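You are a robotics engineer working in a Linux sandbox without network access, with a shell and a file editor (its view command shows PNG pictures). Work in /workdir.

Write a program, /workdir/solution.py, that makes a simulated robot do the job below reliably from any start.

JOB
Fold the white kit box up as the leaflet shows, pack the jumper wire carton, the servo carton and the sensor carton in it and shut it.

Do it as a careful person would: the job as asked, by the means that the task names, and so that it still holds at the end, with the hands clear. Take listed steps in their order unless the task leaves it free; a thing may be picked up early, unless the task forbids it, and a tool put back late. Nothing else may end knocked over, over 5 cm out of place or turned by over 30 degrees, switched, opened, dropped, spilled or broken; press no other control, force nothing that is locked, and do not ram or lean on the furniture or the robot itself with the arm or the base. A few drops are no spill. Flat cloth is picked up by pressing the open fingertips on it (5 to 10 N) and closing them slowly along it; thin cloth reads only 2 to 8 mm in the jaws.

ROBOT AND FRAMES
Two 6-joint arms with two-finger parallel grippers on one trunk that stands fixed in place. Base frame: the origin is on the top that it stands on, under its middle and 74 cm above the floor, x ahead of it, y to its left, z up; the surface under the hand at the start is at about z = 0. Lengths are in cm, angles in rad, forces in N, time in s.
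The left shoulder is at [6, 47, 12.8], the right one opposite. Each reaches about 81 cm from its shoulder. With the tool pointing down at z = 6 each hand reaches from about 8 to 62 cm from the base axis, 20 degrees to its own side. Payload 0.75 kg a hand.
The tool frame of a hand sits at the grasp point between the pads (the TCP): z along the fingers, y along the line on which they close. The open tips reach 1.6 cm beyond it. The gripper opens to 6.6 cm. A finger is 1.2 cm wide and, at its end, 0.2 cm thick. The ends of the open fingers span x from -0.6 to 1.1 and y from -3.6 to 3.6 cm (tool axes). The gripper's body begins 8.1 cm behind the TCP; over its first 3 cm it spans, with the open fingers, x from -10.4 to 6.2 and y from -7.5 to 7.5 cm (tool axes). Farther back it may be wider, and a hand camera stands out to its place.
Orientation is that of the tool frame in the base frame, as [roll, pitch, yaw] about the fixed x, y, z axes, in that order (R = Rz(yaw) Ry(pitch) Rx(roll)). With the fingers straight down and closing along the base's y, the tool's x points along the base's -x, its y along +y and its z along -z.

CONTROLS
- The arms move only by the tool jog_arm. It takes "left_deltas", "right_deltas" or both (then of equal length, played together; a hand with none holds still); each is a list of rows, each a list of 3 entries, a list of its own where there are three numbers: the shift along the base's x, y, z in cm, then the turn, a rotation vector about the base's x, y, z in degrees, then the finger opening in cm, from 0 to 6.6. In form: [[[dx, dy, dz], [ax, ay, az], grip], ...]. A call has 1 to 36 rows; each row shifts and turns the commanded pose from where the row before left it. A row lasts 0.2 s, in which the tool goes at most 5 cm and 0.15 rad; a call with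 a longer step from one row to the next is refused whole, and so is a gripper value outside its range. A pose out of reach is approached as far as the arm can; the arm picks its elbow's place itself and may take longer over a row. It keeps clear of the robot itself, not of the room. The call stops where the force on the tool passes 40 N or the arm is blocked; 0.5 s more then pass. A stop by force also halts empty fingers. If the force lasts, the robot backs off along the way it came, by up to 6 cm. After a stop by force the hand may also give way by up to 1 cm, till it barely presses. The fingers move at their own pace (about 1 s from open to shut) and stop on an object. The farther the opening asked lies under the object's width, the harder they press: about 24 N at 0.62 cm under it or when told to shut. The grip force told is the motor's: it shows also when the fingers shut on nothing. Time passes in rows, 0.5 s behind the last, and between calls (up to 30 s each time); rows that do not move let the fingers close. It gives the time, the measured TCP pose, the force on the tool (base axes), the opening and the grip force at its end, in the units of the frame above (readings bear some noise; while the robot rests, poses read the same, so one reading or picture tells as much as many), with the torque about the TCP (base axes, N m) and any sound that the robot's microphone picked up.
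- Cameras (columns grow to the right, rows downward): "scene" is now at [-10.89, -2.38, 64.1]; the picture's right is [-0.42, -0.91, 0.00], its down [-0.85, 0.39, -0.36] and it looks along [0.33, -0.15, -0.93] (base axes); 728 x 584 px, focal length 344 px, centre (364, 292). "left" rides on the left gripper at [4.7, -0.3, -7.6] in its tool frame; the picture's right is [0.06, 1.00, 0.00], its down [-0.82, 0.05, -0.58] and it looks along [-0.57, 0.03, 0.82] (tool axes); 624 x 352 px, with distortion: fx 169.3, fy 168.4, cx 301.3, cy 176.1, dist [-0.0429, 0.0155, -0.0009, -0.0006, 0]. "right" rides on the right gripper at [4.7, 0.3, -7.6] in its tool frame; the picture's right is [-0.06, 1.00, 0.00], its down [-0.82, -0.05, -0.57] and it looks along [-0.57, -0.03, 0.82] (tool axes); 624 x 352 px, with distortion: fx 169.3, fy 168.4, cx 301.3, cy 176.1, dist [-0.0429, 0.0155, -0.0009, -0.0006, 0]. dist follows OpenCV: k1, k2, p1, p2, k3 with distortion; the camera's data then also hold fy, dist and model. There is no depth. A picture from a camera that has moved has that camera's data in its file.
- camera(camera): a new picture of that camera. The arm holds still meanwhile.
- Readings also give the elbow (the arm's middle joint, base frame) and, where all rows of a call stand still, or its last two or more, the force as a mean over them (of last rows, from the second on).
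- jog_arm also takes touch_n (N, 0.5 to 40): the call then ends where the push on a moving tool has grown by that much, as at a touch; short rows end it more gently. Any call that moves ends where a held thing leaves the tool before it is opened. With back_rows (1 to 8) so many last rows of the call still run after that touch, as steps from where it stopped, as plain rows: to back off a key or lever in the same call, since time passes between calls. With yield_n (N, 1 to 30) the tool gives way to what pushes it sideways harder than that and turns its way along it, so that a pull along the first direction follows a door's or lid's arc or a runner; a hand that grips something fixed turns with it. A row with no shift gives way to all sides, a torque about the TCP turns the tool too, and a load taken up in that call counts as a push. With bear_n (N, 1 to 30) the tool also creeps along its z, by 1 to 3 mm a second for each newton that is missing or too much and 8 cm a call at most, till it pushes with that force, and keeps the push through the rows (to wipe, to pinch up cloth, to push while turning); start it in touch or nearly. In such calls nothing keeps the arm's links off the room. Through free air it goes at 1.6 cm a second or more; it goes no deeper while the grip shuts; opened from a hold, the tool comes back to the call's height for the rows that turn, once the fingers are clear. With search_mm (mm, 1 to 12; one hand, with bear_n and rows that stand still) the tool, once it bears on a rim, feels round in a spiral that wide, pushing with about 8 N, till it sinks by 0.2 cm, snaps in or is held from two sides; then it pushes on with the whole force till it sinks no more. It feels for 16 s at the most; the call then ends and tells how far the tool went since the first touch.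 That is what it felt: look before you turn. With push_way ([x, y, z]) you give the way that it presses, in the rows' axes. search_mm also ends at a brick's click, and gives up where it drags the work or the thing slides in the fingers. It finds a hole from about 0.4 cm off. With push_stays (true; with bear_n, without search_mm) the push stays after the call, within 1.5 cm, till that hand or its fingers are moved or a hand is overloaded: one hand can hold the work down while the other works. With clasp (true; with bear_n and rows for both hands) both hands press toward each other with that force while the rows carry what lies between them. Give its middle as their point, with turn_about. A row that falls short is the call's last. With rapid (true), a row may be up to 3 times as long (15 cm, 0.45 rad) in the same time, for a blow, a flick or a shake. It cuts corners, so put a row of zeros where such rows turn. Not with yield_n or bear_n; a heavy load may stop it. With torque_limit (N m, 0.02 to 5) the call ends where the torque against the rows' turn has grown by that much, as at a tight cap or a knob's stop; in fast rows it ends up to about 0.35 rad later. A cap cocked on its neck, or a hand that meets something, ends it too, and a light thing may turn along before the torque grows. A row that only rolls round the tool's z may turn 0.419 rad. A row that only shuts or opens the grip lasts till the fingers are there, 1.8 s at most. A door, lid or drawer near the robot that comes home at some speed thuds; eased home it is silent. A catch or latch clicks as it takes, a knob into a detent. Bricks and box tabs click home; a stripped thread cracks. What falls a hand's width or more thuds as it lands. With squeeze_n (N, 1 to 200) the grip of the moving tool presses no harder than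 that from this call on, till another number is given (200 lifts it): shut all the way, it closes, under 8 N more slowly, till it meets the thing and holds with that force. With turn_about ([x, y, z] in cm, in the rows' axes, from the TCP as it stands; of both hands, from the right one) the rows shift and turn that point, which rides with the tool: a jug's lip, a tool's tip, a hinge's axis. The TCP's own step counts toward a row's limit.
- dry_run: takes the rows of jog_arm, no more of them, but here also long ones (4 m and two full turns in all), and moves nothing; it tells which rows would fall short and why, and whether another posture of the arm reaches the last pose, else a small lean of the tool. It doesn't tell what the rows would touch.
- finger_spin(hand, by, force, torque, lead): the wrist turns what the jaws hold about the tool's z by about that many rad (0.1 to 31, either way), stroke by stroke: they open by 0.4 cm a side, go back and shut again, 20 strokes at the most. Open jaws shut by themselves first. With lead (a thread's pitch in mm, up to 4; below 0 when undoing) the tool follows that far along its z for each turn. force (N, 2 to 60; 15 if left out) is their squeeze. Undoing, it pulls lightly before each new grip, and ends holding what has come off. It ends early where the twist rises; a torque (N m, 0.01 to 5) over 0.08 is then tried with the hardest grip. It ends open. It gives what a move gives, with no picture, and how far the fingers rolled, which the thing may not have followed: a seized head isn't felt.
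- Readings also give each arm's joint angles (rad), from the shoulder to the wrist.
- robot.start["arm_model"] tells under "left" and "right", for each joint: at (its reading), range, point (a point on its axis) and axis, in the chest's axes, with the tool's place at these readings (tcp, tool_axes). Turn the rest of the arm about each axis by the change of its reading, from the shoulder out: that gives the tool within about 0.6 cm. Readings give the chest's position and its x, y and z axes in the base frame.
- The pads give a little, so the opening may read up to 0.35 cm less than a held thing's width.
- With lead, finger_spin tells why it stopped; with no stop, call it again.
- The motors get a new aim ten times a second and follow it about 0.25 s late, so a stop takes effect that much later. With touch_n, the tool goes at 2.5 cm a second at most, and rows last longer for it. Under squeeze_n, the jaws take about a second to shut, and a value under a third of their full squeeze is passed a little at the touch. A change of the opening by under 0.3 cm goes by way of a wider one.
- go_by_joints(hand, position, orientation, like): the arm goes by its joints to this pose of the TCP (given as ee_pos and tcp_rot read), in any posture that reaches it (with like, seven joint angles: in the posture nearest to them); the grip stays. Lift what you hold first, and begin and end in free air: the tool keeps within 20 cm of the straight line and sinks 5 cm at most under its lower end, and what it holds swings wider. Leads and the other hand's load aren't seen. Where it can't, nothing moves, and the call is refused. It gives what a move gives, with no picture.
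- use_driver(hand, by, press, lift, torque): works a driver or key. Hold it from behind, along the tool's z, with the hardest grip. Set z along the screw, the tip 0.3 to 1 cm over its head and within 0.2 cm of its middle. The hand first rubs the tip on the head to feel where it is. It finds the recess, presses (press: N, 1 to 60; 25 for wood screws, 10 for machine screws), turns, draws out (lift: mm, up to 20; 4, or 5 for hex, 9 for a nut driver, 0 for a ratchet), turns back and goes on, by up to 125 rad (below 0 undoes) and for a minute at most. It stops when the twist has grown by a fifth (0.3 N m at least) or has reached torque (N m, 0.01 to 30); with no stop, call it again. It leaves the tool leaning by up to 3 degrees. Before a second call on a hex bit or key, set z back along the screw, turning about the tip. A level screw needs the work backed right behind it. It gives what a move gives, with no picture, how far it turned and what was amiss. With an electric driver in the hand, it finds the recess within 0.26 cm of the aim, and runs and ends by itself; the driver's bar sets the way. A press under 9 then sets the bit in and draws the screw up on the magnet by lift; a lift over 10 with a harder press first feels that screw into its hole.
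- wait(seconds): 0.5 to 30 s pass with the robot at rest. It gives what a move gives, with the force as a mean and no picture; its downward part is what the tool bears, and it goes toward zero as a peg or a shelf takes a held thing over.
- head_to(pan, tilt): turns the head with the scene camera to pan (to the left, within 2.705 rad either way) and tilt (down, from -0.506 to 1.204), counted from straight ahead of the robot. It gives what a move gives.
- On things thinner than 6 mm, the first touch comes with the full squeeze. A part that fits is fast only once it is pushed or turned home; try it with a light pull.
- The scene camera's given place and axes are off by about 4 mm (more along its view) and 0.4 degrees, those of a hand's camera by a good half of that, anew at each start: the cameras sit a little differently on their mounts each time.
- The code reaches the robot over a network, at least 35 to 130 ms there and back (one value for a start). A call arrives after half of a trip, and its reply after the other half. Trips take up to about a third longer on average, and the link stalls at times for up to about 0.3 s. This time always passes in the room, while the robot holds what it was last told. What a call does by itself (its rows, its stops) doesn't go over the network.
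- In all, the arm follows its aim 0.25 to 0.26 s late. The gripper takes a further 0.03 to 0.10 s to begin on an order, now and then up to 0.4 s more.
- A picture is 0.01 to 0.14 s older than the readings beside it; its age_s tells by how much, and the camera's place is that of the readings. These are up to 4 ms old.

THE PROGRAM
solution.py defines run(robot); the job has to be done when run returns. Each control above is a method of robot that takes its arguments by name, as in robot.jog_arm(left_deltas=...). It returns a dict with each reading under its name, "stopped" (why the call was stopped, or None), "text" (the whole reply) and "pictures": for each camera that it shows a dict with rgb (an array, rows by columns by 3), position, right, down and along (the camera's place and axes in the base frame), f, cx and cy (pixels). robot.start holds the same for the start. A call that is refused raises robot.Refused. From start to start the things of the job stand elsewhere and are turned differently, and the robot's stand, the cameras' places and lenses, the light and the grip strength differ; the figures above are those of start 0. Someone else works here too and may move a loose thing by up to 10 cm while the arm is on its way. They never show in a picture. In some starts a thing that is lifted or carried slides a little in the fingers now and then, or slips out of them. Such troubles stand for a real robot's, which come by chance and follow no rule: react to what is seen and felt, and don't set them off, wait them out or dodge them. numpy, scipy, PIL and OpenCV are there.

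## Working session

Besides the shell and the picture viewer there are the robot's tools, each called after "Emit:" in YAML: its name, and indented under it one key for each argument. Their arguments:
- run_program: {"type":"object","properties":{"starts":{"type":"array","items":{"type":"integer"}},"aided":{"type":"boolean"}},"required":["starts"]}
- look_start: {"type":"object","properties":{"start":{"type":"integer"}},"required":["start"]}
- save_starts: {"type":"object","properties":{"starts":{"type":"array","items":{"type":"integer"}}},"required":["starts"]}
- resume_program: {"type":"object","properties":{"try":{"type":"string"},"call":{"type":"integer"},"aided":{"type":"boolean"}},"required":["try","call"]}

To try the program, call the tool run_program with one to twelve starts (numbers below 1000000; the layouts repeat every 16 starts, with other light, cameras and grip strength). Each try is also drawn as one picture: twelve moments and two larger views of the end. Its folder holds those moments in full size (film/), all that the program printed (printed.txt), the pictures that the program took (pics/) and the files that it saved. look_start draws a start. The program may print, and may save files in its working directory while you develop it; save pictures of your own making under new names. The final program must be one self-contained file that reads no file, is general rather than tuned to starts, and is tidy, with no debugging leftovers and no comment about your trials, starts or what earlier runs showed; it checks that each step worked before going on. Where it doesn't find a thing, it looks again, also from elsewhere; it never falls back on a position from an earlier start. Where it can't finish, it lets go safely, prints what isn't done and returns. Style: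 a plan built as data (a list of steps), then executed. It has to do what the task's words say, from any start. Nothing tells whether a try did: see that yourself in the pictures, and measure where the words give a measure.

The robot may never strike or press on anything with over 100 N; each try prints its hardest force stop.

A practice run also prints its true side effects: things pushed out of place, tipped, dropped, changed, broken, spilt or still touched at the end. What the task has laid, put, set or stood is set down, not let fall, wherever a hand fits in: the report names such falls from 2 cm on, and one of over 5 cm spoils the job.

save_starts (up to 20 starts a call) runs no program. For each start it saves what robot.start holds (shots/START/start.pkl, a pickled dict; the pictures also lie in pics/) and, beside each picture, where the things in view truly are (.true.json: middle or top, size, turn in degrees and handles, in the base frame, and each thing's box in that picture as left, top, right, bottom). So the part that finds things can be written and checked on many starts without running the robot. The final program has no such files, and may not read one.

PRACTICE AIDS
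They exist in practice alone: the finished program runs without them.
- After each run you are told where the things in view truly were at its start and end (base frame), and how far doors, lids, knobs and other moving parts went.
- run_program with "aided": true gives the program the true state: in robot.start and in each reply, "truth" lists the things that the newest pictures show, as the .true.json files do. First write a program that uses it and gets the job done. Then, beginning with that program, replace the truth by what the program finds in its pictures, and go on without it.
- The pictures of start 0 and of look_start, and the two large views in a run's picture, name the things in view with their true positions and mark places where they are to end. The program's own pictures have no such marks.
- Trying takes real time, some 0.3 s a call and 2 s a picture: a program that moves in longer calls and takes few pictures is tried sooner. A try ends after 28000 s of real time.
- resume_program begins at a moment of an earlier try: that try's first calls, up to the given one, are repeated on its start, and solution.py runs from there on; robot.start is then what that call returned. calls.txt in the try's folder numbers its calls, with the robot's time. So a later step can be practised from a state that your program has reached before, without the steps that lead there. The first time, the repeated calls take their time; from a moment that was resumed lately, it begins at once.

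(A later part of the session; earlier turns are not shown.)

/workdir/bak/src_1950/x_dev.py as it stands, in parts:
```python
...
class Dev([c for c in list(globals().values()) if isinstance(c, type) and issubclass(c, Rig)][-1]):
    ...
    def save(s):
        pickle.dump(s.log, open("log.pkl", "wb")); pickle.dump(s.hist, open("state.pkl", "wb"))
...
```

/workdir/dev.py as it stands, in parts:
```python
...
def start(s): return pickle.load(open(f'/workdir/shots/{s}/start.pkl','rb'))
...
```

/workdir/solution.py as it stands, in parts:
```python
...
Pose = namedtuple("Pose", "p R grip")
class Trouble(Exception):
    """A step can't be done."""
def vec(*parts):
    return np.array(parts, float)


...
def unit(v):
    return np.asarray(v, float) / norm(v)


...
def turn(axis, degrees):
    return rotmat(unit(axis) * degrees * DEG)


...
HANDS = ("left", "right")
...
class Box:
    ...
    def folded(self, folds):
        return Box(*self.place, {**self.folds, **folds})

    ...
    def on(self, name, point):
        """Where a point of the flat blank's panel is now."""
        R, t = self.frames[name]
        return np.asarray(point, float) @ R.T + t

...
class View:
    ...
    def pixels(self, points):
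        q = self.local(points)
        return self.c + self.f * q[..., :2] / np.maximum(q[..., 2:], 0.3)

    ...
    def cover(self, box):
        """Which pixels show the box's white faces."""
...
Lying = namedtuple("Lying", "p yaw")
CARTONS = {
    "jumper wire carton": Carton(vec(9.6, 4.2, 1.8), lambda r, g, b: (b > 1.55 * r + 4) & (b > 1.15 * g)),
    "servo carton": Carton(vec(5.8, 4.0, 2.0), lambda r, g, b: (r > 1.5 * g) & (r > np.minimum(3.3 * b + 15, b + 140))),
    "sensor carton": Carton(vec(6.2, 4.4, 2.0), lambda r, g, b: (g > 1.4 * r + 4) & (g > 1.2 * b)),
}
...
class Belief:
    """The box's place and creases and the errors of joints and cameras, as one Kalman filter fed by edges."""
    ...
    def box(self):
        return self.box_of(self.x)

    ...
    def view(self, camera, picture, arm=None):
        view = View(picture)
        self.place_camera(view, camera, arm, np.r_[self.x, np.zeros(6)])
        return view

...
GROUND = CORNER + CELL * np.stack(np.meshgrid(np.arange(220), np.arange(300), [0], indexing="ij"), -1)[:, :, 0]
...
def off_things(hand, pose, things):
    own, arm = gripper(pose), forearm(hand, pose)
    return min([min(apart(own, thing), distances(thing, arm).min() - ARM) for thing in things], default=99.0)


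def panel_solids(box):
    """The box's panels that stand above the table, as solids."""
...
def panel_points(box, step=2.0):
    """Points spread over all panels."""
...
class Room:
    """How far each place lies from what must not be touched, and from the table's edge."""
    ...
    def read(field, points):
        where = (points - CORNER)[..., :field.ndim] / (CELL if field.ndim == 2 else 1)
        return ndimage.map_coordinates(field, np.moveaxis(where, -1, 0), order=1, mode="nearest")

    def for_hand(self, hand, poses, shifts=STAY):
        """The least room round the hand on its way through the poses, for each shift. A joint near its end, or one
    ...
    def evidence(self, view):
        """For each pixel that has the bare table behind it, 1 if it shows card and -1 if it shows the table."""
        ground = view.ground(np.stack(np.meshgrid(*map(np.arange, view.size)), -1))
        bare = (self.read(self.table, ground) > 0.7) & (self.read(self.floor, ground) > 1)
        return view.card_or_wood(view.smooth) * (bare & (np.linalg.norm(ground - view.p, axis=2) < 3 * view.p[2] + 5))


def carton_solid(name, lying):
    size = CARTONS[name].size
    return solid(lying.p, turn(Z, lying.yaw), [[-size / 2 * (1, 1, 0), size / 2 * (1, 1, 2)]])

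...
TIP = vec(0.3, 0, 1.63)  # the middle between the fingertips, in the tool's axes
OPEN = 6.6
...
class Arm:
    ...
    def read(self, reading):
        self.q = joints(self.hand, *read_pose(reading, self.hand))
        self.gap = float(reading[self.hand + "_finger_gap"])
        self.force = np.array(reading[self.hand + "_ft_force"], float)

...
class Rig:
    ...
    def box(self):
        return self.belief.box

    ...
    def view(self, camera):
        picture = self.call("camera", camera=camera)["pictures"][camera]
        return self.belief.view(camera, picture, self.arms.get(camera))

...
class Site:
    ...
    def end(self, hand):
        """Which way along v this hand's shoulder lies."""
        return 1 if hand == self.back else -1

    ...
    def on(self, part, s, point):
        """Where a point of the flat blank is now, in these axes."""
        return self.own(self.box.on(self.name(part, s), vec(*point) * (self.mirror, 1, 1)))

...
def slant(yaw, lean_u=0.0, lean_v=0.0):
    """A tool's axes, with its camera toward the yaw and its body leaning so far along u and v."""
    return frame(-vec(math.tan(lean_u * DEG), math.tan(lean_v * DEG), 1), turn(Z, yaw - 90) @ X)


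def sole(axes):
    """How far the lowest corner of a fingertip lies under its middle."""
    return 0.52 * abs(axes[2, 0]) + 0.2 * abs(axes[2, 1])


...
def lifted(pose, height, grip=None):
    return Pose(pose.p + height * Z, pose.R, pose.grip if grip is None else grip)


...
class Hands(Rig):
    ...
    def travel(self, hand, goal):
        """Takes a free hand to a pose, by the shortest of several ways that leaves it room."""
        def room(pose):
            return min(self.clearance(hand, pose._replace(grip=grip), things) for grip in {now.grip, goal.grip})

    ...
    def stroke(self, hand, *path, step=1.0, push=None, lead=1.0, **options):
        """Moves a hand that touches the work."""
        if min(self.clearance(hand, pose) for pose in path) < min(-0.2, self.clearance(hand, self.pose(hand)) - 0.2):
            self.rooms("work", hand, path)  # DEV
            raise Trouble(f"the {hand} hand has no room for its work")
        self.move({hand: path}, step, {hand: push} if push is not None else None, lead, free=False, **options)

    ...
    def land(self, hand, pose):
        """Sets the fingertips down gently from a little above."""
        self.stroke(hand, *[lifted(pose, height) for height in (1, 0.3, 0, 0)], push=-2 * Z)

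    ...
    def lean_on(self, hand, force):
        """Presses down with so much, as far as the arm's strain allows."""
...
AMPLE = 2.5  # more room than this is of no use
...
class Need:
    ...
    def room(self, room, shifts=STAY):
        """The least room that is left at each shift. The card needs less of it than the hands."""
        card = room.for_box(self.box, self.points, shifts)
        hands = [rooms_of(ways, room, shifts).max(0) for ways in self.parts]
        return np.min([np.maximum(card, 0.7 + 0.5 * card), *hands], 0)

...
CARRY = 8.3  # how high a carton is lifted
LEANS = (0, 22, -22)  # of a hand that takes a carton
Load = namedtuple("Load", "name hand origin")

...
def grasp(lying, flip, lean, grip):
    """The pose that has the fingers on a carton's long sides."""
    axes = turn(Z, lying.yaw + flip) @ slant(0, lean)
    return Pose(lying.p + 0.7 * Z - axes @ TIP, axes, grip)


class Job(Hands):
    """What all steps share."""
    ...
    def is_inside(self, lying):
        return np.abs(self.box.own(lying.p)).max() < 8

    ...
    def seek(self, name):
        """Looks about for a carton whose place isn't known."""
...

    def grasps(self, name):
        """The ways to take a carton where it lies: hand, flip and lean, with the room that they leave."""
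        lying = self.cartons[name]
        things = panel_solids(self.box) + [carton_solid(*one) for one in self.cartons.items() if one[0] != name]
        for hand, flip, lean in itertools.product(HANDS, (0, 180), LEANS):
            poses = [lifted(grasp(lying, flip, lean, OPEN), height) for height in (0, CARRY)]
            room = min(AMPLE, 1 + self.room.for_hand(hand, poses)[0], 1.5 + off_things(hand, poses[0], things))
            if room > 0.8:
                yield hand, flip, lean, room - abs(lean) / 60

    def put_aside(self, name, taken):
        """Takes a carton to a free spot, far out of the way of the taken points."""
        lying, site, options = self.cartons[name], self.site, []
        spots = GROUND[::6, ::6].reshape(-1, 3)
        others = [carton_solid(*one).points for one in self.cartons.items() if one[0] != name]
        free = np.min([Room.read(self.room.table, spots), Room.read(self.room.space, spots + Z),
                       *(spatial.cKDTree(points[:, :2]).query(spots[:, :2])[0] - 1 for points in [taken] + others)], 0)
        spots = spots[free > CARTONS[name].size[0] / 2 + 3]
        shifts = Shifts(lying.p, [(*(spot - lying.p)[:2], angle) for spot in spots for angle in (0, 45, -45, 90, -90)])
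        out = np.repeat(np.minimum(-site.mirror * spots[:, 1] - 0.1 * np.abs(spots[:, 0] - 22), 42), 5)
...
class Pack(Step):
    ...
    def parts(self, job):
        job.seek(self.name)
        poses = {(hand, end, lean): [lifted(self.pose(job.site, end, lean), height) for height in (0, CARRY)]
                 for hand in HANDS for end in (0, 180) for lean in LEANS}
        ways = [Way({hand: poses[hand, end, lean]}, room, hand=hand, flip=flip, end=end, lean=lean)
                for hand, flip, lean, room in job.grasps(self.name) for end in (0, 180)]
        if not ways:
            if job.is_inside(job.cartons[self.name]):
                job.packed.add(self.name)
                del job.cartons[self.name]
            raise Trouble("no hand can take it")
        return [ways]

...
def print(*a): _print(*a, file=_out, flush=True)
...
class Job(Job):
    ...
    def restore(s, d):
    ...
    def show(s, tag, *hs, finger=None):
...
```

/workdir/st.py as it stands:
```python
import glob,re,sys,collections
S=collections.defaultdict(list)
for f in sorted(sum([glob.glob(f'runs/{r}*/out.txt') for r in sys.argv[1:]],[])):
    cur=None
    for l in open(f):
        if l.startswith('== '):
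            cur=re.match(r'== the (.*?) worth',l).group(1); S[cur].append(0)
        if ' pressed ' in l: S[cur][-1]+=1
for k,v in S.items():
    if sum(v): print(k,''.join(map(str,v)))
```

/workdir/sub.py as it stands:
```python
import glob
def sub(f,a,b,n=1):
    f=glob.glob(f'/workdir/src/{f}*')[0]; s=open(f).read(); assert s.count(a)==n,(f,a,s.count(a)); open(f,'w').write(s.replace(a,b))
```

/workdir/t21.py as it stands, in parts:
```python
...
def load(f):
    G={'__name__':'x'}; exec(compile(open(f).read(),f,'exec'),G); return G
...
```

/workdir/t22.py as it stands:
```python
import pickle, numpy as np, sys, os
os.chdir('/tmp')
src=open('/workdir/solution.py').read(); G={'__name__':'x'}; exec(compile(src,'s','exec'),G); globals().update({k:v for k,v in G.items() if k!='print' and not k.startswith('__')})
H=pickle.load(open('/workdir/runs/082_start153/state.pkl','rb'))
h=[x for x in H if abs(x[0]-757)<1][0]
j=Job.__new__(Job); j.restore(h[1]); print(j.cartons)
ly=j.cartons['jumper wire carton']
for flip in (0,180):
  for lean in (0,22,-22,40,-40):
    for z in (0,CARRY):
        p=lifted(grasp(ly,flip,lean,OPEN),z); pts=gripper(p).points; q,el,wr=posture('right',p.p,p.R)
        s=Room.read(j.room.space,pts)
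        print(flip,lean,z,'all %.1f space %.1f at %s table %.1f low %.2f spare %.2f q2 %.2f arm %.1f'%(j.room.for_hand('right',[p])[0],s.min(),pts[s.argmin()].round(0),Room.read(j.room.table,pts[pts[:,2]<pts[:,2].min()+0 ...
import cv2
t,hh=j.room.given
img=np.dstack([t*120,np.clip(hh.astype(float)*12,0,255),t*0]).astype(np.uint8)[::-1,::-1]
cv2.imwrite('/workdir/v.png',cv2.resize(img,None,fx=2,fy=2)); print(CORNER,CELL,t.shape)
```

```bash
cd /workdir; cat > t23.py <<'EOF'
import pickle, numpy as np, sys, os, glob
os.chdir('/tmp')
src=open('/workdir/solution.py').read(); G={'__name__':'x'}; exec(compile(src,'s','exec'),G); globals().update({k:v for k,v in G.items() if k!='print' and not k.startswith('__')})
rng=np.random.default_rng(0); tot=[]
for f in sorted(glob.glob('/workdir/runs/082_*/state.pkl')):
    H=pickle.load(open(f,'rb'))
    h=[x for x in H if x[1]['belief']['x'][Belief.KEYS.index('inner')]>80][0]
    j=Job.__new__(Job); j.restore(h[1]); base=dict(j.cartons); res=[]
    card=spatial.cKDTree(panel_points(j.box,1)[:,:2])
    for name,ly in base.items():
        for k in range(14):
            a=rng.uniform(0,6.28); new=Lying(ly.p+rng.uniform(5,10)*vec(np.cos(a),np.sin(a),0), ly.yaw+rng.uniform(-10,10))
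            pts=carton_solid(name,new).points; pts=pts[pts[:,2]<1]
            if card.query(pts[:,:2])[0].min()<1 or Room.read(j.room.table,pts).min()<0 or Room.read(j.room.space,pts+Z).min()<0: continue
            if any(spatial.cKDTree(carton_solid(*o).points).query(pts)[0].min()<1.5 for o in base.items() if o[0]!=name): continue
            j.cartons={**base,name:new}; r=[]
            for L in ((0,22,-22),(38,-38)):
                G['LEANS']=L; r.append(max([room+abs(lean)/60 for _,_,lean,room in j.grasps(name)],default=0))
            res.append((r[0],max(r),*new.p[:2],new.yaw%180))
    res=np.array(res); tot.append(res)
    print(f[14:26],len(res),(res[:,0]<1.1).sum(),(res[:,1]<1.1).sum(),[tuple(int(v) for v in r[2:]) for r in res if r[1]<1.1][:5])
tot=np.vstack(tot); print(len(tot),(tot[:,0]<1.1).mean(),(tot[:,1]<1.1).mean())
EOF
timeout 500 python3 t23.py
```

```text
082_start128 34 1 1 [(6, -11, 100)]
082_start130 24 3 1 [(43, -53, 96)]
082_start133 23 0 0 []
082_start134 33 0 0 []
082_start136 33 0 0 []
082_start137 21 3 1 [(49, -8, 136)]
082_start138 32 0 0 []
082_start139 27 4 3 [(3, 7, 153), (-7, 16, 137), (-3, 9, 152)]
082_start140 25 0 0 []
082_start141 34 0 0 []
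082_start143 18 2 0 []
082_start153 28 6 2 [(38, -43, 133), (38, -41, 135)]
332 0.0572289156626506 0.024096385542168676
```

```bash
cd /workdir && mkdir -p bak/c10 && cp src/*.py bak/c10/ && python3 - <<'EOF'
from sub import sub
sub('58', '''LEANS = (0, 22, -22)  # of a hand that takes a carton
''', '''PULL = 8.0  # how far a carton is dragged out of a tight spot
LEANS = (0, 22, -22)  # of a hand that takes a carton
''')
sub('58', '''    def grasps(self, name):
        """The ways to take a carton where it lies: hand, flip and lean, with the room that they leave."""
        lying = self.cartons[name]
        things = panel_solids(self.box) + [carton_solid(*one) for one in self.cartons.items() if one[0] != name]
        for hand, flip, lean in itertools.product(HANDS, (0, 180), LEANS):
            poses = [lifted(grasp(lying, flip, lean, OPEN), height) for height in (0, CARRY)]
            room = min(AMPLE, 1 + self.room.for_hand(hand, poses)[0], 1.5 + off_things(hand, poses[0], things))
            if room > 0.8:
                yield hand, flip, lean, room - abs(lean) / 60

    def put_aside(self, name, taken):
        """Takes a carton to a free spot, far out of the way of the taken points."""
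        lying, site, options = self.cartons[name], self.site, []
        spots = GROUND[::6, ::6].reshape(-1, 3)
        others = [carton_solid(*one).points for one in self.cartons.items() if one[0] != name]
        free = np.min([Room.read(self.room.table, spots), Room.read(self.room.space, spots + Z),
                       *(spatial.cKDTree(points[:, :2]).query(spots[:, :2])[0] - 1 for points in [taken] + others)], 0)
        spots = spots[free > CARTONS[name].size[0] / 2 + 3]
''', '''    def other_cartons(self, name):
        return [carton_solid(*one) for one in self.cartons.items() if one[0] != name]

    def free_ground(self, name, taken, spots):
        """How far each spot lies from the table's edge, from the taken points and from all things but this carton."""
        clouds = [taken] + [thing.points for thing in self.other_cartons(name)]
        return np.min([Room.read(self.room.table, spots), Room.read(self.room.space, spots + Z),
                       *(spatial.cKDTree(points[:, :2]).query(spots[..., :2])[0] - 1 for points in clouds)], 0)

    def grasps(self, name, shift=0):
        """The ways to take a carton where it lies, or so shifted: hand, flip and lean, with the room that they leave."""
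        lying, things = self.cartons[name], panel_solids(self.box) + self.other_cartons(name)
        for hand, flip, lean in itertools.product(HANDS, (0, 180), LEANS):
            poses = [lifted(grasp(lying._replace(p=lying.p + shift), flip, lean, OPEN), z) for z in (0, CARRY)]
            room = min(AMPLE, 0.7 + self.room.for_hand(hand, poses)[0], 1.5 + off_things(hand, poses[0], things))
            if room > 0.8:
                yield hand, flip, lean, room - abs(lean) / 60

    def pulls(self, name):
        """The ways to drag a carton to where a hand can take it, with the fingertips on its top: worth, hand, poses."""
        lying, things = self.cartons[name], panel_solids(self.box) + self.other_cartons(name)
        foot, card = carton_solid(name, lying).points * (1, 1, 0), panel_points(self.box)
        for heading in range(0, 360, 30):
            shift = PULL * turn(Z, heading) @ X
            free = self.free_ground(name, card, np.linspace(foot, foot + shift, 6)).min(1)
            after = max((room for *_, room in self.grasps(name, shift)), default=0)
            if not after or free.min() < min(0.5, free[0] - 0.3):
                continue
            for hand, yaw, off, lean in itertools.product(HANDS, (0, 180), (0, 45, -45), (20, 42)):
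                axes = turn(Z, heading + off) @ slant(yaw, lean)
                on_top = lying.p + (CARTONS[name].size[2] + sole(axes)) * Z - axes @ TIP
                poses = [Pose(on_top + offset, axes, 0) for offset in (3 * Z, 0, shift, shift + 3 * Z)]
                room = min(self.room.for_hand(hand, poses)[0], *(off_things(hand, pose, things) for pose in poses))
                if room > 0.2:
                    yield min(room, 2) + after - lean / 100 - abs(off) / 300, hand, poses

    def bring_out(self, name):
        """Sees to it that a carton lies where a hand can take it."""
        self.seek(name)
        if any(self.grasps(name)) or self.is_inside(self.cartons[name]):
            return
        best = max(self.pulls(name), key=lambda pull: pull[0], default=None)
        if not best:
            raise Trouble(f"no hand can get at the {name}")
        _, hand, (above, start, end, away) = best
        self.travel(hand, above)
        self.land(hand, start)
        self.lean_on(hand, 12)
        self.show("on top", hand)  # DEV
        self.stroke(hand, end, push=self.arms[hand].push + 2 * unit(end.p - start.p))
        self.show("pulled", hand)  # DEV
        self.stroke(hand, away)
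        del self.cartons[name]
        self.seek(name)

    def put_aside(self, name, taken):
        """Takes a carton to a free spot, far out of the way of the taken points."""
        self.bring_out(name)
        lying, site, options = self.cartons[name], self.site, []
        spots = GROUND[::6, ::6].reshape(-1, 3)
        spots = spots[self.free_ground(name, taken, spots) > CARTONS[name].size[0] / 2 + 3]
''')
sub('70', "        job.seek(self.name)\n", "        job.bring_out(self.name)\n")
EOF
./mk; cat > t24.py <<'EOF'
import pickle, numpy as np, sys, os, glob, time
os.chdir('/tmp')
src=open('/workdir/solution.py').read(); G={'__name__':'x'}; exec(compile(src,'s','exec'),G); globals().update({k:v for k,v in G.items() if k!='print' and not k.startswith('__')})
rng=np.random.default_rng(0); n=bad=stuck=0
for f in sorted(glob.glob('/workdir/runs/082_*/state.pkl')+[f'/workdir/runs/{r}/state.pkl' for r in ('077_start65','077_start67','078_start84','077_start71','077_start78')]):
    H=pickle.load(open(f,'rb')); txt=''
    j=Job.__new__(Job); j.restore(H[0][1]); txt+=str([round(max([r for *_,r in j.grasps(nm)],default=0),1) for nm in j.cartons]).replace('np.float64','')
    h=[x for x in H if x[1]['belief']['x'][Belief.KEYS.index('inner')]>80][0]
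    j=Job.__new__(Job); j.restore(h[1]); base=dict(j.cartons); txt+=str([round(max([r for *_,r in j.grasps(nm)],default=0),1) for nm in j.cartons]).replace('np.float64','')
    card=spatial.cKDTree(panel_points(j.box,1)[:,:2])
    for name,ly in base.items():
        for k in range(14):
            a=rng.uniform(0,6.28); new=Lying(ly.p+rng.uniform(5,10)*vec(np.cos(a),np.sin(a),0), ly.yaw+rng.uniform(-10,10))
            pts=carton_solid(name,new).points; pts=pts[pts[:,2]<1]
            if card.query(pts[:,:2])[0].min()<1 or Room.read(j.room.table,pts).min()<0 or Room.read(j.room.space,pts+Z).min()<0: continue
            if any(spatial.cKDTree(carton_solid(*o).points).query(pts)[0].min()<1.5 for o in base.items() if o[0]!=name): continue
            j.cartons={**base,name:new}; n+=1
            if not any(j.grasps(name)):
                bad+=1; t=time.time(); p=max([x[0] for x in j.pulls(name)],default=0); stuck+=p==0; txt+=f' ({new.p[0]:.0f},{new.p[1]:.0f}):{p:.1f}'
    print(f[14:26],txt)
print(n,bad,stuck,time.time()-t)
EOF
timeout 560 python3 t24.py
```

```text
077_start65/ [2.5, 2.5, 2.5][2.5, 2.5, 2.5]
077_start67/ [2.5, (1.8), 2.5][2.5, (1.6), 2.5] (40,-43):4.1 (38,-39):4.1
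077_start71/ [2.5, 2.5, (1.4)][2.5, (1.7), 2.5]
077_start78/ [2.5, 2.5, 2.1][2.5, 2.5, 2.1] (-5,9):4.3
078_start84/ [2.5, 2.5, 2.5][2.5, 2.5, (2.3)]
082_start128 [2.5, 2.5, 2.1][2.5, 2.1, 2.5] (43,-43):4.1
082_start130 [2.5, 2.1, 2.5][2.5, 2.1, 2.5] (15,-38):3.0 (48,-61):4.1
082_start133 [2.5, 2.5, 2.5][2.5, 2.5, 2.5] (-8,12):4.3
082_start134 [2.5, 2.5, 2.5][2.5, 2.5, 2.5]
082_start136 [2.5, 2.5, 2.5][2.5, 2.5, 2.5]
082_start137 [2.5, (2.5), 2.5][2.5, 2.5, 2.5] (0,-35):4.1 (51,-19):3.3
082_start138 [2.5, 2.5, 2.5][2.5, 2.5, (2.3)]
082_start139 [2.5, 2.5, 2.5][2.5, 2.5, 2.5] (-8,16):4.1 (4,8):4.3 (6,7):4.3
082_start140 [2.5, 2.5, 2.5][2.5, 2.5, 2.5]
082_start141 [2.5, 2.5, 2.5][2.5, 2.5, 2.5]
082_start143 [2.5, 2.5, 2.5][2.5, 2.5, 2.1]
082_start153 [2.5, (2.4), 2.5][(1.9), 2.5, 2.5] (21,-42):4.2 (36,-41):4.3 (40,-44):3.9 (2,-32):4.2
483 16 0 1.3719403743743896
```

```bash
cd /workdir && rm states/*.pkl; cp runs/082_start153/state.pkl states/082_153.pkl; printf '\nUNTIL = "servo"; MAXT = 2\n' > exp/f3.py; ./mk f3; grep -h " half " runs/082_*/out.txt | awk '{print $4}' | sort -n | awk '{printf "%s ", $1}' | cut -c1-900; python3 st.py 082; grep -E "^== the lid" -A45 runs/082_start136/out.txt | grep -E "over|leant" | cut -c1-150
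```

```text
-1.18 -1.12 -1.10 -1.09 -1.08 -1.08 -1.08 -1.07 -1.06 -1.05 -1.02 -1.02 -1.02 -1.02 -1.00 -1.00 -1.00 -0.96 -0.95 -0.95 -0.95 -0.95 -0.92 -0.90 -0.90 -0.90 -0.89 -0.87 -0.87 -0.86 -0.83 -0.83 -0.82 -0.82 -0.80 -0.80 -0.78 -0.77 -0.75 -0.75 -0.75 -0.74 -0.74 -0.73 -0.73 -0.71 -0.71 -0.68 -0.68 -0.67 -0.63 -0.62 -0.59 -0.58 -0.57 -0.56 -0.55 -0.52 -0.52 -0.51 -0.49 -0.47 -0.47 -0.43 -0.43 -0.40 -0.39 -0.36 -0.34 -0.33 -0.33 -0.32 -0.31 -0.31 -0.31 -0.29 -0.26 -0.25 -0.24 -0.23 -0.21 -0.18 -0.18 -0.17 -0.16 -0.16 -0.15 -0.14 -0.13 -0.11 -0.09 -0.09 -0.09 -0.07 -0.00 0.01 
far side 111111111111
near side 1121112102212
front wall 111111111111
near wing 212121112120000
far wing 11211211211
flap 21111111111
#443 1138s (80, -32) over 0.01 (19.7,-12.7,0.0,t0) P=97  |r [ 0.11 -4.57  8.21] F=[-6 -9  0] g=3.99
#444 1139s (81, -22) over 0.03 (19.7,-12.7,0.0,t0) L=79  |r [ 0.15 -4.53  8.01] F=[-5 -8 -2] g=4.01
#445 1140s (83, -8) over 0.02 (19.7,-12.7,0.0,t0) L=81  |r [ 0.15 -4.71  7.51] F=[-5 -8 -2] g=4.01
#446 1142s (86, 5) over -0.04 (19.7,-12.7,0.0,t0) P=94 L=84  |r [ 0.12 -4.84  6.74] F=[ -3 -10  -2] g=3.98
#447 1143s (90, 8) over -0.05 (19.7,-12.7,0.0,t0) P=91 L=89  |r [ 0.1  -4.97  5.78] F=[ -4 -11  -1] g=3.99
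#452 1156s leant (19.7,-12.7,0.0,t0) P=87 L=93  |r [-0.07 -7.05  5.17] F=[ 1  1 14] g=3.95
```

Emit:
resume_program:
  try: "082_start153"
  call: 272
  aided: true

```text
start 153: the program ran to its end; ended at 777 s after 19 calls; force stops 0; side effects: none; picture: runs/083_start153/film.png
truly, at the start (base frame, cm): white kit box middle [5.8, 18.9, 0.2], turned 21.0 degrees; jumper wire carton middle [5.4, -13.5, 0.9], turned -39.0 degrees; white kit box inside top [5.8, 19.0, 0.3], turned 21.0 degrees; servo carton middle [9.8, -23.6, 1.0], turned 174.0 degrees; sensor carton middle [31.8, -8.1, 1.0], turned -96.0 degrees; box leaflet middle [36.7, 23.8, 13.3], turned -94.0 degrees; white kit box right front ear middle [20.8, 12.5, 0.2], turned to -0.0 degrees (shut 90.0, open 0.0); label printer power button middle [43.1, -35.2, 8.3], slid to -0.0 (shut 0.0, open 0.2); label printer middle [51.9, -32.0, 6.5], turned -92.0 degrees; white kit box inner wall middle [11.9, 3.0, 0.2], turned to -0.0 degrees (shut 90.0, open 0.0); white kit box wall top middle [10.9, 5.7, 0.2], turned to -0.0 degrees (shut 90.0, open 0.0); white kit box right side middle [16.8, 23.0, 0.2], turned to 0.0 degrees (shut 90.0, open 0.0); white kit box front wall middle [9.8, 8.4, 0.2], turned to -0.0 degrees (shut 90.0, open 0.0); white kit box right back ear middle [12.8, 33.5, 0.2], turned to 0.0 degrees (shut 90.0, open 0.0); white kit box left front ear middle [-1.1, 4.2, 0.2], turned to -0.0 degrees (shut 90.0, open 0.0); white kit box back wall middle [1.8, 29.4, 0.2], turned to -0.0 degrees (shut 90.0, open 0.0)
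truly, at the end (base frame, cm): white kit box middle [16.9, -15.4, 0.2], turned 19.0 degrees; jumper wire carton middle [13.3, -15.7, 1.2], turned -70.0 degrees; white kit box inside top [16.9, -15.3, 0.3], turned 19.0 degrees; servo carton middle [-5.7, -30.0, 1.0], turned 170.0 degrees; sensor carton middle [31.8, -8.1, 1.0], turned -96.0 degrees; label printer power button middle [43.1, -35.2, 8.3], slid to -0.0 (shut 0.0, open 0.2); white kit box wall top middle [19.7, -23.3, 5.3], turned to 80.1 degrees (shut 90.0, open 0.0); box leaflet middle [36.7, 23.8, 13.3], turned -94.0 degrees; white kit box front wall middle [19.8, -23.6, 2.7], turned to 89.5 degrees (shut 90.0, open 0.0); white kit box inner wall middle [19.6, -22.9, 2.9], turned to 99.0 degrees (shut 90.0, open 0.0); white kit box right front ear middle [25.5, -21.2, 2.7], turned to 89.6 degrees (shut 90.0, open 0.0); white kit box left side middle [8.3, -18.5, 2.7], turned to 90.1 degrees (shut 90.0, open 0.0); label printer middle [51.9, -32.0, 6.5], turned -92.0 degrees; white kit box right side middle [25.5, -12.4, 2.7], turned to 90.5 degrees (shut 90.0, open 0.0); white kit box lid flap middle [6.2, 14.9, 0.2], turned to 0.2 degrees (shut 90.0, open 0.0); white kit box right lid wing middle [19.6, 9.1, 0.2], turned to 0.2 degrees (shut 90.0, open 0.0)
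truly, parts that move: white kit box right front ear turns from 90 (shut) to 0 (open) degrees: -0 at the start, -60.1 to 150.7 on the way, 89.6 at the end; label printer power button slides from 0 (shut) to 2 (open) mm: -0 at the start, -0 to -0 on the way, -0 at the end; white kit box inner wall turns from 90 (shut) to 0 (open) degrees: -0 at the start, -1.2 to 110 on the way, 99 at the end; white kit box wall top turns from 90 (shut) to 0 (open) degrees: -0 at the start, -0 to 91.8 on the way, 80.1 at the end; white kit box right side turns from 90 (shut) to 0 (open) degrees: 0 at the start, 0 to 155.1 on the way, 90.5 at the end; white kit box front wall turns from 90 (shut) to 0 (open) degrees: -0 at the start, -0.1 to 90.5 on the way, 89.5 at the end; white kit box right back ear turns from 90 (shut) to 0 (open) degrees: 0 at the start, -60 to 150.9 on the way, 90.1 at the end; white kit box left front ear turns from 90 (shut) to 0 (open) degrees: -0 at the start, -68.6 to 150 on the way, 89.6 at the end
```

```bash
cd /workdir; cut -c1-170 runs/083_start153/out.txt | grep -v "look#\|leads" | head -24
```

```text
resumed 743.4 743.5
#276 751s on top (16.9,-15.4,19.0,t0)   |r [  9.09 -35.06   2.12] F=[ 1  0 12] g=0.00
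#277 753s pulled (16.9,-15.4,19.0,t0)   |r [  1.5  -32.41   2.05] F=[11 -4  1] g=0.00
plan the jumper wire carton sq 0.4 cost 12 room 2.5 move [0. 0. 0.] legs []
== the jumper wire carton worth=2.5 hand=right flip=0 end=0 lean=0
   near Lying(p=array([ 29.82, -45.57,   0.  ]), yaw=142.99768447875977) [29.2, -45.7, 0.9] -37.0
#283 763s gripped (16.9,-15.4,19.0,t0)   |r [  1.39 -32.58   0.77] F=[ 6 -2 10] g=4.03
#287 770s down (16.9,-15.4,19.0,t0)   |r [-3.38  1.1   1.19] F=[0 3 6] g=4.03
   laid [-0.14 -0.05  0.  ] 90.19785987579155
   find 0.78 [ 17.6 -15.5  19.6] 
#291 777s located (16.9,-15.4,19.0,t0)  
Traceback (most recent call last):
  File "solution.py", line 2447, in run
    try: _run(robot)
  File "solution.py", line 2351, in run
    attempt(job, undone(job)[0])
  File "solution.py", line 2443, in attempt
    if UNTIL and UNTIL in str(steps[0]): raise RuntimeError("until")
RuntimeError: until

#291 777s END (16.9,-15.4,19.0,t0)  
{'x': 16.9, 'y': -15.4, 'yaw': 19.0, 'right front ear': 89.6, 'inner': 99.0, 'top': 80.1, 'right side': 90.5, 'front': 89.5, 'right back ear': 90.1, 'left front ear': 89.
```

```bash
cd /workdir; awk '/^== the near wing/{p=1} /^== the flap/{p=0} p' runs/082_start143/out.txt | grep -v "look#\|leads\|find\|others\|touch" | sed -E 's/g=.*//; s/worth=/w/; s/hinge=//' | cut -c1-130 | head -70
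```

```text
== the near wing w2.5 [-8.7  23.3   0.15] yaw=90 lean=26 hand=left
   strayed? 0.35 0.35
#413 1130s pressed (27.7,-26.6,-6.0,t0)   |l [-12.7   23.37  -0.  ] F=[-20  19   6] 
#417 1138s half -1.02 (27.7,-26.6,-6.0,t0) Wl=3  |l [-9.92 23.43  2.38] F=[ 0 -1 -8] 
#419 1140s scooped (27.7,-26.6,-6.0,t0)  
   strayed? 0.32 0.32
#425 1147s pressed (27.7,-26.6,-6.0,t0)   |l [-12.73  23.34  -0.01] F=[-16   7  15] 
#429 1155s half -0.33 (27.7,-26.6,-6.0,t0) Wl=23  |l [-10.83  23.19   1.97] F=[ -7   1 -10] 
#431 1157s scooped (27.7,-26.6,-6.0,t0) Wl=72 
#432 1160s over -12.5 (27.7,-26.6,-6.0,t0) Wl=152  |l [-6.48 22.83  1.73] F=[-8 11  5] 
#433 1160s over -6.8 (27.7,-26.6,-6.0,t0) Wl=157  |l [-6.32 22.81  1.51] F=[-7  4  6] 
#434 1161s over 0.1 (27.7,-26.6,-6.0,t0) Wl=164  |l [-6.16 22.81  1.22] F=[-4 -1  8] 
#440 1202s located (27.5,-26.9,-5.0,t0) Wl=103 
plan the near wing sq 0.4 cost 29 room 2.5 move [0. 0. 0.] legs []
== the near wing w2.5 [-8.7  23.3   0.15] yaw=90 lean=26 hand=left
#448 1222s half -0.80 (27.5,-26.9,-5.0,t0)   |l [-7.57 23.46  4.02] F=[-4 13  1] 
#450 1224s scooped (27.5,-26.9,-5.0,t0)  
#451 1226s over -6.0 (27.5,-26.9,-5.0,t0) Wl=154  |l [-5.85 22.96  1.73] F=[-4  6  7] 
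#452 1227s over -0.8 (27.5,-26.9,-5.0,t0) Wl=160  |l [-5.75 23.01  1.45] F=[-5  6  6] 
#453 1228s over 8.0 (27.5,-26.9,-5.0,t0) Wl=170  |l [-5.6  23.11  0.98] F=[-4 11  4] 
#459 1268s located (27.3,-27.1,-5.0,t0) Wl=104 
plan the near wing sq 0.4 cost 32 room 2.5 move [-2.  2. -7.] legs [2]
#462 1276s pinched (27.3,-27.2,-5.0,t0)   |r [-0.07 -8.39  2.67] F=[ 0  1 11] 
#463 1278s carried (25.5,-25.2,-12.0,t0)   |r [-3.17 -6.47  2.66] F=[ 9  6 -3] 
#466 1282s located (25.5,-25.2,-12.0,t0)  
plan the near wing sq 0.4 cost 7 room 2.5 move [0. 0. 0.] legs []
== the near wing w2.5 [-8.7  23.3   0.15] yaw=90 lean=26 hand=left
#474 1302s half -0.82 (25.5,-25.2,-12.0,t0)   |l [-7.4  23.15  4.01] F=[-5 12  0] 
#476 1303s scooped (25.5,-25.2,-12.0,t0)  
#477 1305s over -3.4 (25.5,-25.2,-12.0,t0) Wl=158  |l [-5.9  23.    1.54] F=[-9 13  3] 
#478 1306s over 1.5 (25.5,-25.2,-12.0,t0) Wl=163  |l [-5.78 22.99  1.3 ] F=[-8 10  4] 
#484 1347s located (25.2,-25.4,-12.0,t0) Wl=104 
plan the near wing sq 0.4 cost 32 room 2.5 move [0. 0. 0.] legs []
== the near wing w2.5 [-8.7  23.3   0.15] yaw=90 lean=26 hand=left
#492 1368s half -0.86 (25.2,-25.3,-12.0,t0)   |l [-7.46 23.34  3.98] F=[-6 13  1] 
#494 1369s scooped (25.2,-25.3,-12.0,t0)  
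#495 1371s over -3.8 (25.2,-25.3,-11.0,t0) Wl=157  |l [-5.88 23.1   1.57] F=[-9 13  4] 
#496 1372s over -1.1 (25.2,-25.3,-11.0,t0) Wl=159  |l [-5.74 22.97  1.48] F=[-6  6  5] 
#497 1373s over 3.0 (25.2,-25.3,-11.0,t0) Wl=164  |l [-5.66 23.02  1.25] F=[-5  3  6] 
#503 1414s located (25.0,-25.5,-11.0,t0) Wl=104 
plan the near wing sq 0.4 cost 35 room 2.5 move [ 2. -2. -7.] legs [2]
#506 1422s pinched (24.9,-25.7,-11.0,t0)   |r [ 0.01 -8.55  2.67] F=[-3 -1  5] 
#507 1423s carried (26.7,-27.5,-18.0,t0)   |r [ 1.16 -9.83  2.77] F=[ 2  3 -7] 
#510 1427s located (26.7,-27.6,-18.0,t0)  
plan the near wing sq 0.4 cost 35 room 2.5 move [0. 0. 0.] legs []
== the near wing w2.5 [-8.7  23.3   0.15] yaw=90 lean=26 hand=left
#518 1448s half -0.80 (26.7,-27.6,-18.0,t0)   |l [-7.33 23.41  4.04] F=[-9 11  0] 
#520 1448s scooped (26.7,-27.6,-18.0,t0)  
#521 1451s over -2.0 (26.7,-27.6,-18.0,t0) Wl=158  |l [-5.81 23.07  1.5 ] F=[-11  12   5] 
#522 1452s over -0.8 (26.7,-27.6,-18.0,t0)   |l [-5.77 23.06  1.44] F=[-4  4  6] 
#523 1453s over 4.7 (26.7,-27.6,-18.0,t0) Wl=166  |l [-5.65 23.12  1.16] F=[-6  4  6] 
#529 1494s located (26.5,-27.7,-17.0,t0) Wl=104 
plan the flap sq 0.4 cost 36 room 2.3 move [-6.  2. 21.] legs [4]
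#532 1501s pinched (26.6,-27.5,-17.0,t0)   |r [-0.08 -8.11  2.65] F=[ 1  0 10] 
#533 1503s carried (20.5,-25.6,3.0,t0)   |r [-3.5  -7.61  2.78] F=[-3 -7 -1] 
#536 1508s located (20.5,-25.6,3.0,t0)  
plan the flap sq 0.4 cost 6 room 2.3 move [0. 0. 0.] legs []
```

```bash
cd /workdir && awk '/^== the near wing/{p=1} /^== the flap/{p=0} p' runs/082_start143/out.txt | grep -E "look#[0-9]+ s|leads.*\..*\..*\..*\.|find|others" | cut -c1-120 | head -30; python3 -c "
from PIL import Image
S=Image.new('RGB',(1200,400))
for k,n in enumerate((440,484,529)): S.paste(Image.open(f'runs/082_start143/pics/{n}_scene.png').crop((340,170,580,410)).resize((400,400)),(400*k,0))
S.save('v.png')"; grep -c . runs/082_start143/out.txt; for f in runs/07[78]_*/out.txt runs/082*/out.txt; do grep "^== " $f | sed 's/ worth.*//' | sort | uniq -c | awk -v f=$f '$1>1{print substr(f,6,13), $0}'; done | grep -v "flap\|lid\|carton"
```

```text
   find 0.79 [ 26.9 -26.6 353.6] 
   leads [ 0.   -0.54 -0.44 -0.15  0.36]
   look#440 s 463/469 bad=0.06 d=[-0.4 -0.2  1.2] err(0.05,0.16,-0.1) I-3 T+3 Wl-42
   find 0.86 [ 27.1 -26.9 354.7] 
   leads [ 0.   -0.73 -0.67 -0.51  0.27]
   look#459 s 466/469 bad=0.06 d=[-0.2 -0.1  0.6] err(0.10,0.14,0.2) I-3 T+3 Wl-42
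   find 0.83 [ 25.4 -25.  348.2] 
   look#466 s 486/490 bad=0.06 d=[ 0.1 -0.1 -0.3] err(0.03,0.13,-0.1) I-3 T+3 Wl-42
   find 0.81 [ 25.1 -25.1 347.7] 
   leads [ 0.   -0.61 -0.53 -0.29  0.38]
   look#484 s 465/470 bad=0.06 d=[-0.4 -0.1  0.9] err(0.04,0.14,0.6) I-3 Wl-42
   find 0.83 [ 24.8 -25.3 348.4] 
   leads [ 0.   -0.73 -0.67 -0.51  0.3 ]
   look#503 s 464/470 bad=0.06 d=[-0.2 -0.1  0.6] err(0.06,0.10,-0.0) Wl-42
   find 0.82 [ 26.6 -27.4 342. ] 
   look#510 s 478/483 bad=0.06 d=[-0.2 -0.   0.6] err(0.13,0.18,0.5) Wl-43
   find 0.85 [ 26.4 -27.5 342.2] 
   leads [ 0.   -0.72 -0.65 -0.46  0.25]
   look#529 s 470/474 bad=0.06 d=[-0.2 -0.1  0.6] err(0.13,0.09,-0.2) Wl-3
   find 0.80 [ 20.6 -25.6 363.8] 
   look#536 s 476/484 bad=0.06 d=[-0.   0.1 -0.3] err(0.12,0.08,0.4) I-3 Wl-3
454
077_start73/o       3 == the near front ear
077_start75/o       3 == the near side
082_start139/       2 == the near side
082_start143/       5 == the near wingTraceback (most recent call last):
  File "<string>", line 4, in <module>
    for k,n in enumerate((440,484,529)): S.paste(Image.open(f'runs/082_start143/pics/{n}_scene.png').crop((340,170,580,410)).resize((400,400)),(400*k,0))
                                                 ~~~~~~~~~~^^^^^^^^^^^^^^^^^^^^^^^^^^^^^^^^^^^^^^^^^
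    fp = builtins.open(filename, "rb")
FileNotFoundError: [Errno 2] No such file or directory: 'runs/082_start143/pics/440_scene.png'
```

View /workdir/v.png

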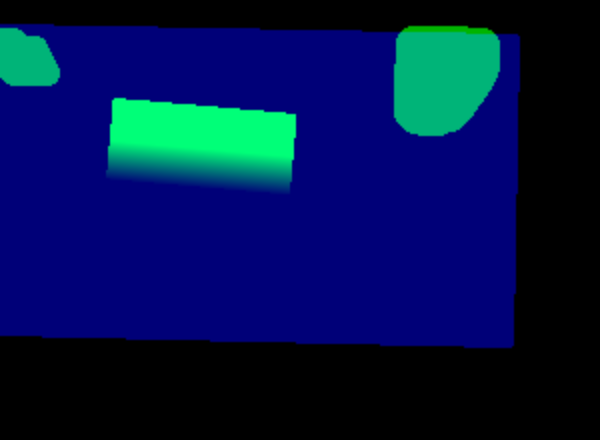

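```bash
cd /workdir && cat > t25.py <<'EOF'
import pickle, numpy as np, sys, os, glob, cv2
start=pickle.load(open(sorted(glob.glob('shots/*/start.pkl'))[0],'rb'))
os.chdir('/tmp')
src=open('/workdir/solution.py').read(); G={'__name__':'x'}; exec(compile(src,'s','exec'),G); globals().update({k:v for k,v in G.items() if k!='print' and not k.startswith('__')})
R='/workdir/runs/082_start143/'
log=pickle.load(open(R+'log.pkl','rb')); H=pickle.load(open(R+'state.pkl','rb'))
j=Job.__new__(Job); j.restore(H[-1][1]); tiles=[]
for n in (440,484):
    L=[l for l in log if l['n']==n][0]; b=j.belief; b.x,b.P,b.mounts=L['x'].copy(),L['P'].astype(float),L['mounts']
    pic=dict(L['pic']); pic['rgb']=cv2.imdecode(pic['rgb'],1); v=b.view('scene',pic,None); votes=j.room.evidence(v)
    c=v.pixels(b.box.on('lid',[(-8,23,0)]))[0].astype(int); sl=(slice(c[1]-40,c[1]+40),slice(c[0]-55,c[0]+55))
    a,bb=v.cover(b.box),v.cover(b.box.folded({'left wing':60}))
    im=pic['rgb'][...,::-1].copy(); vt=np.dstack([(votes>0)*200,(bb&~a)*255,(votes<0)*120+(a&~bb)*135]).astype(np.uint8)
    tiles.append(np.hstack([cv2.resize(x[sl],None,fx=4,fy=4,interpolation=0) for x in (im,vt)])); print(b.box.folds['left wing'],votes[bb&~a].sum(),(bb&~a).sum(),votes[a&~bb].sum(),(a&~bb).sum())
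cv2.imwrite('/workdir/v.png',np.vstack(tiles))
EOF
python3 t25.py; grep -E "leads" runs/082_*/out.txt runs/07[78]*/out.txt | awk -F'[][]' '{n=split($2,a," "); m=-9; for(i=2;i<=n;i++) if(a[i]+0>m) m=a[i]+0; if(n>=4 && m>0.12) print substr($1,6,12), $2}' | head -30
```

```text
100.0 84 84 0 0
100.0 90 90 0 0
082_start139  0.   -0.65 -0.58 -0.35  0.29
082_start139  0.   -0.68 -0.59 -0.4   0.14
082_start140  0.   -0.68 -0.62 -0.43  0.14
082_start143  0.    0.    0.31 -0.34 -0.79
082_start143  0.   -0.54 -0.44 -0.15  0.36
082_start143  0.   -0.73 -0.67 -0.51  0.27
082_start143  0.   -0.61 -0.53 -0.29  0.38
082_start143  0.   -0.73 -0.67 -0.51  0.3 
082_start143  0.   -0.72 -0.65 -0.46  0.25
077_start75/  0.   -0.58 -0.5  -0.22  0.31
077_start75/  0.   -0.66 -0.59 -0.39  0.27
077_start79/  0.    0.    0.43  0.32 -0.66
077_start79/  0.   -0.59  0.13 -0.21 -0.74
078_start111  0.    0.    0.5   0.38 -0.6 
078_start80/  0.    0.    0.01 -0.16  0.17
078_start80/ 0.   0.   0.41 0.41
078_start88/ 0.   0.   0.46 0.24
078_start95/  0.   -0.73 -0.67 -0.52  0.18
```

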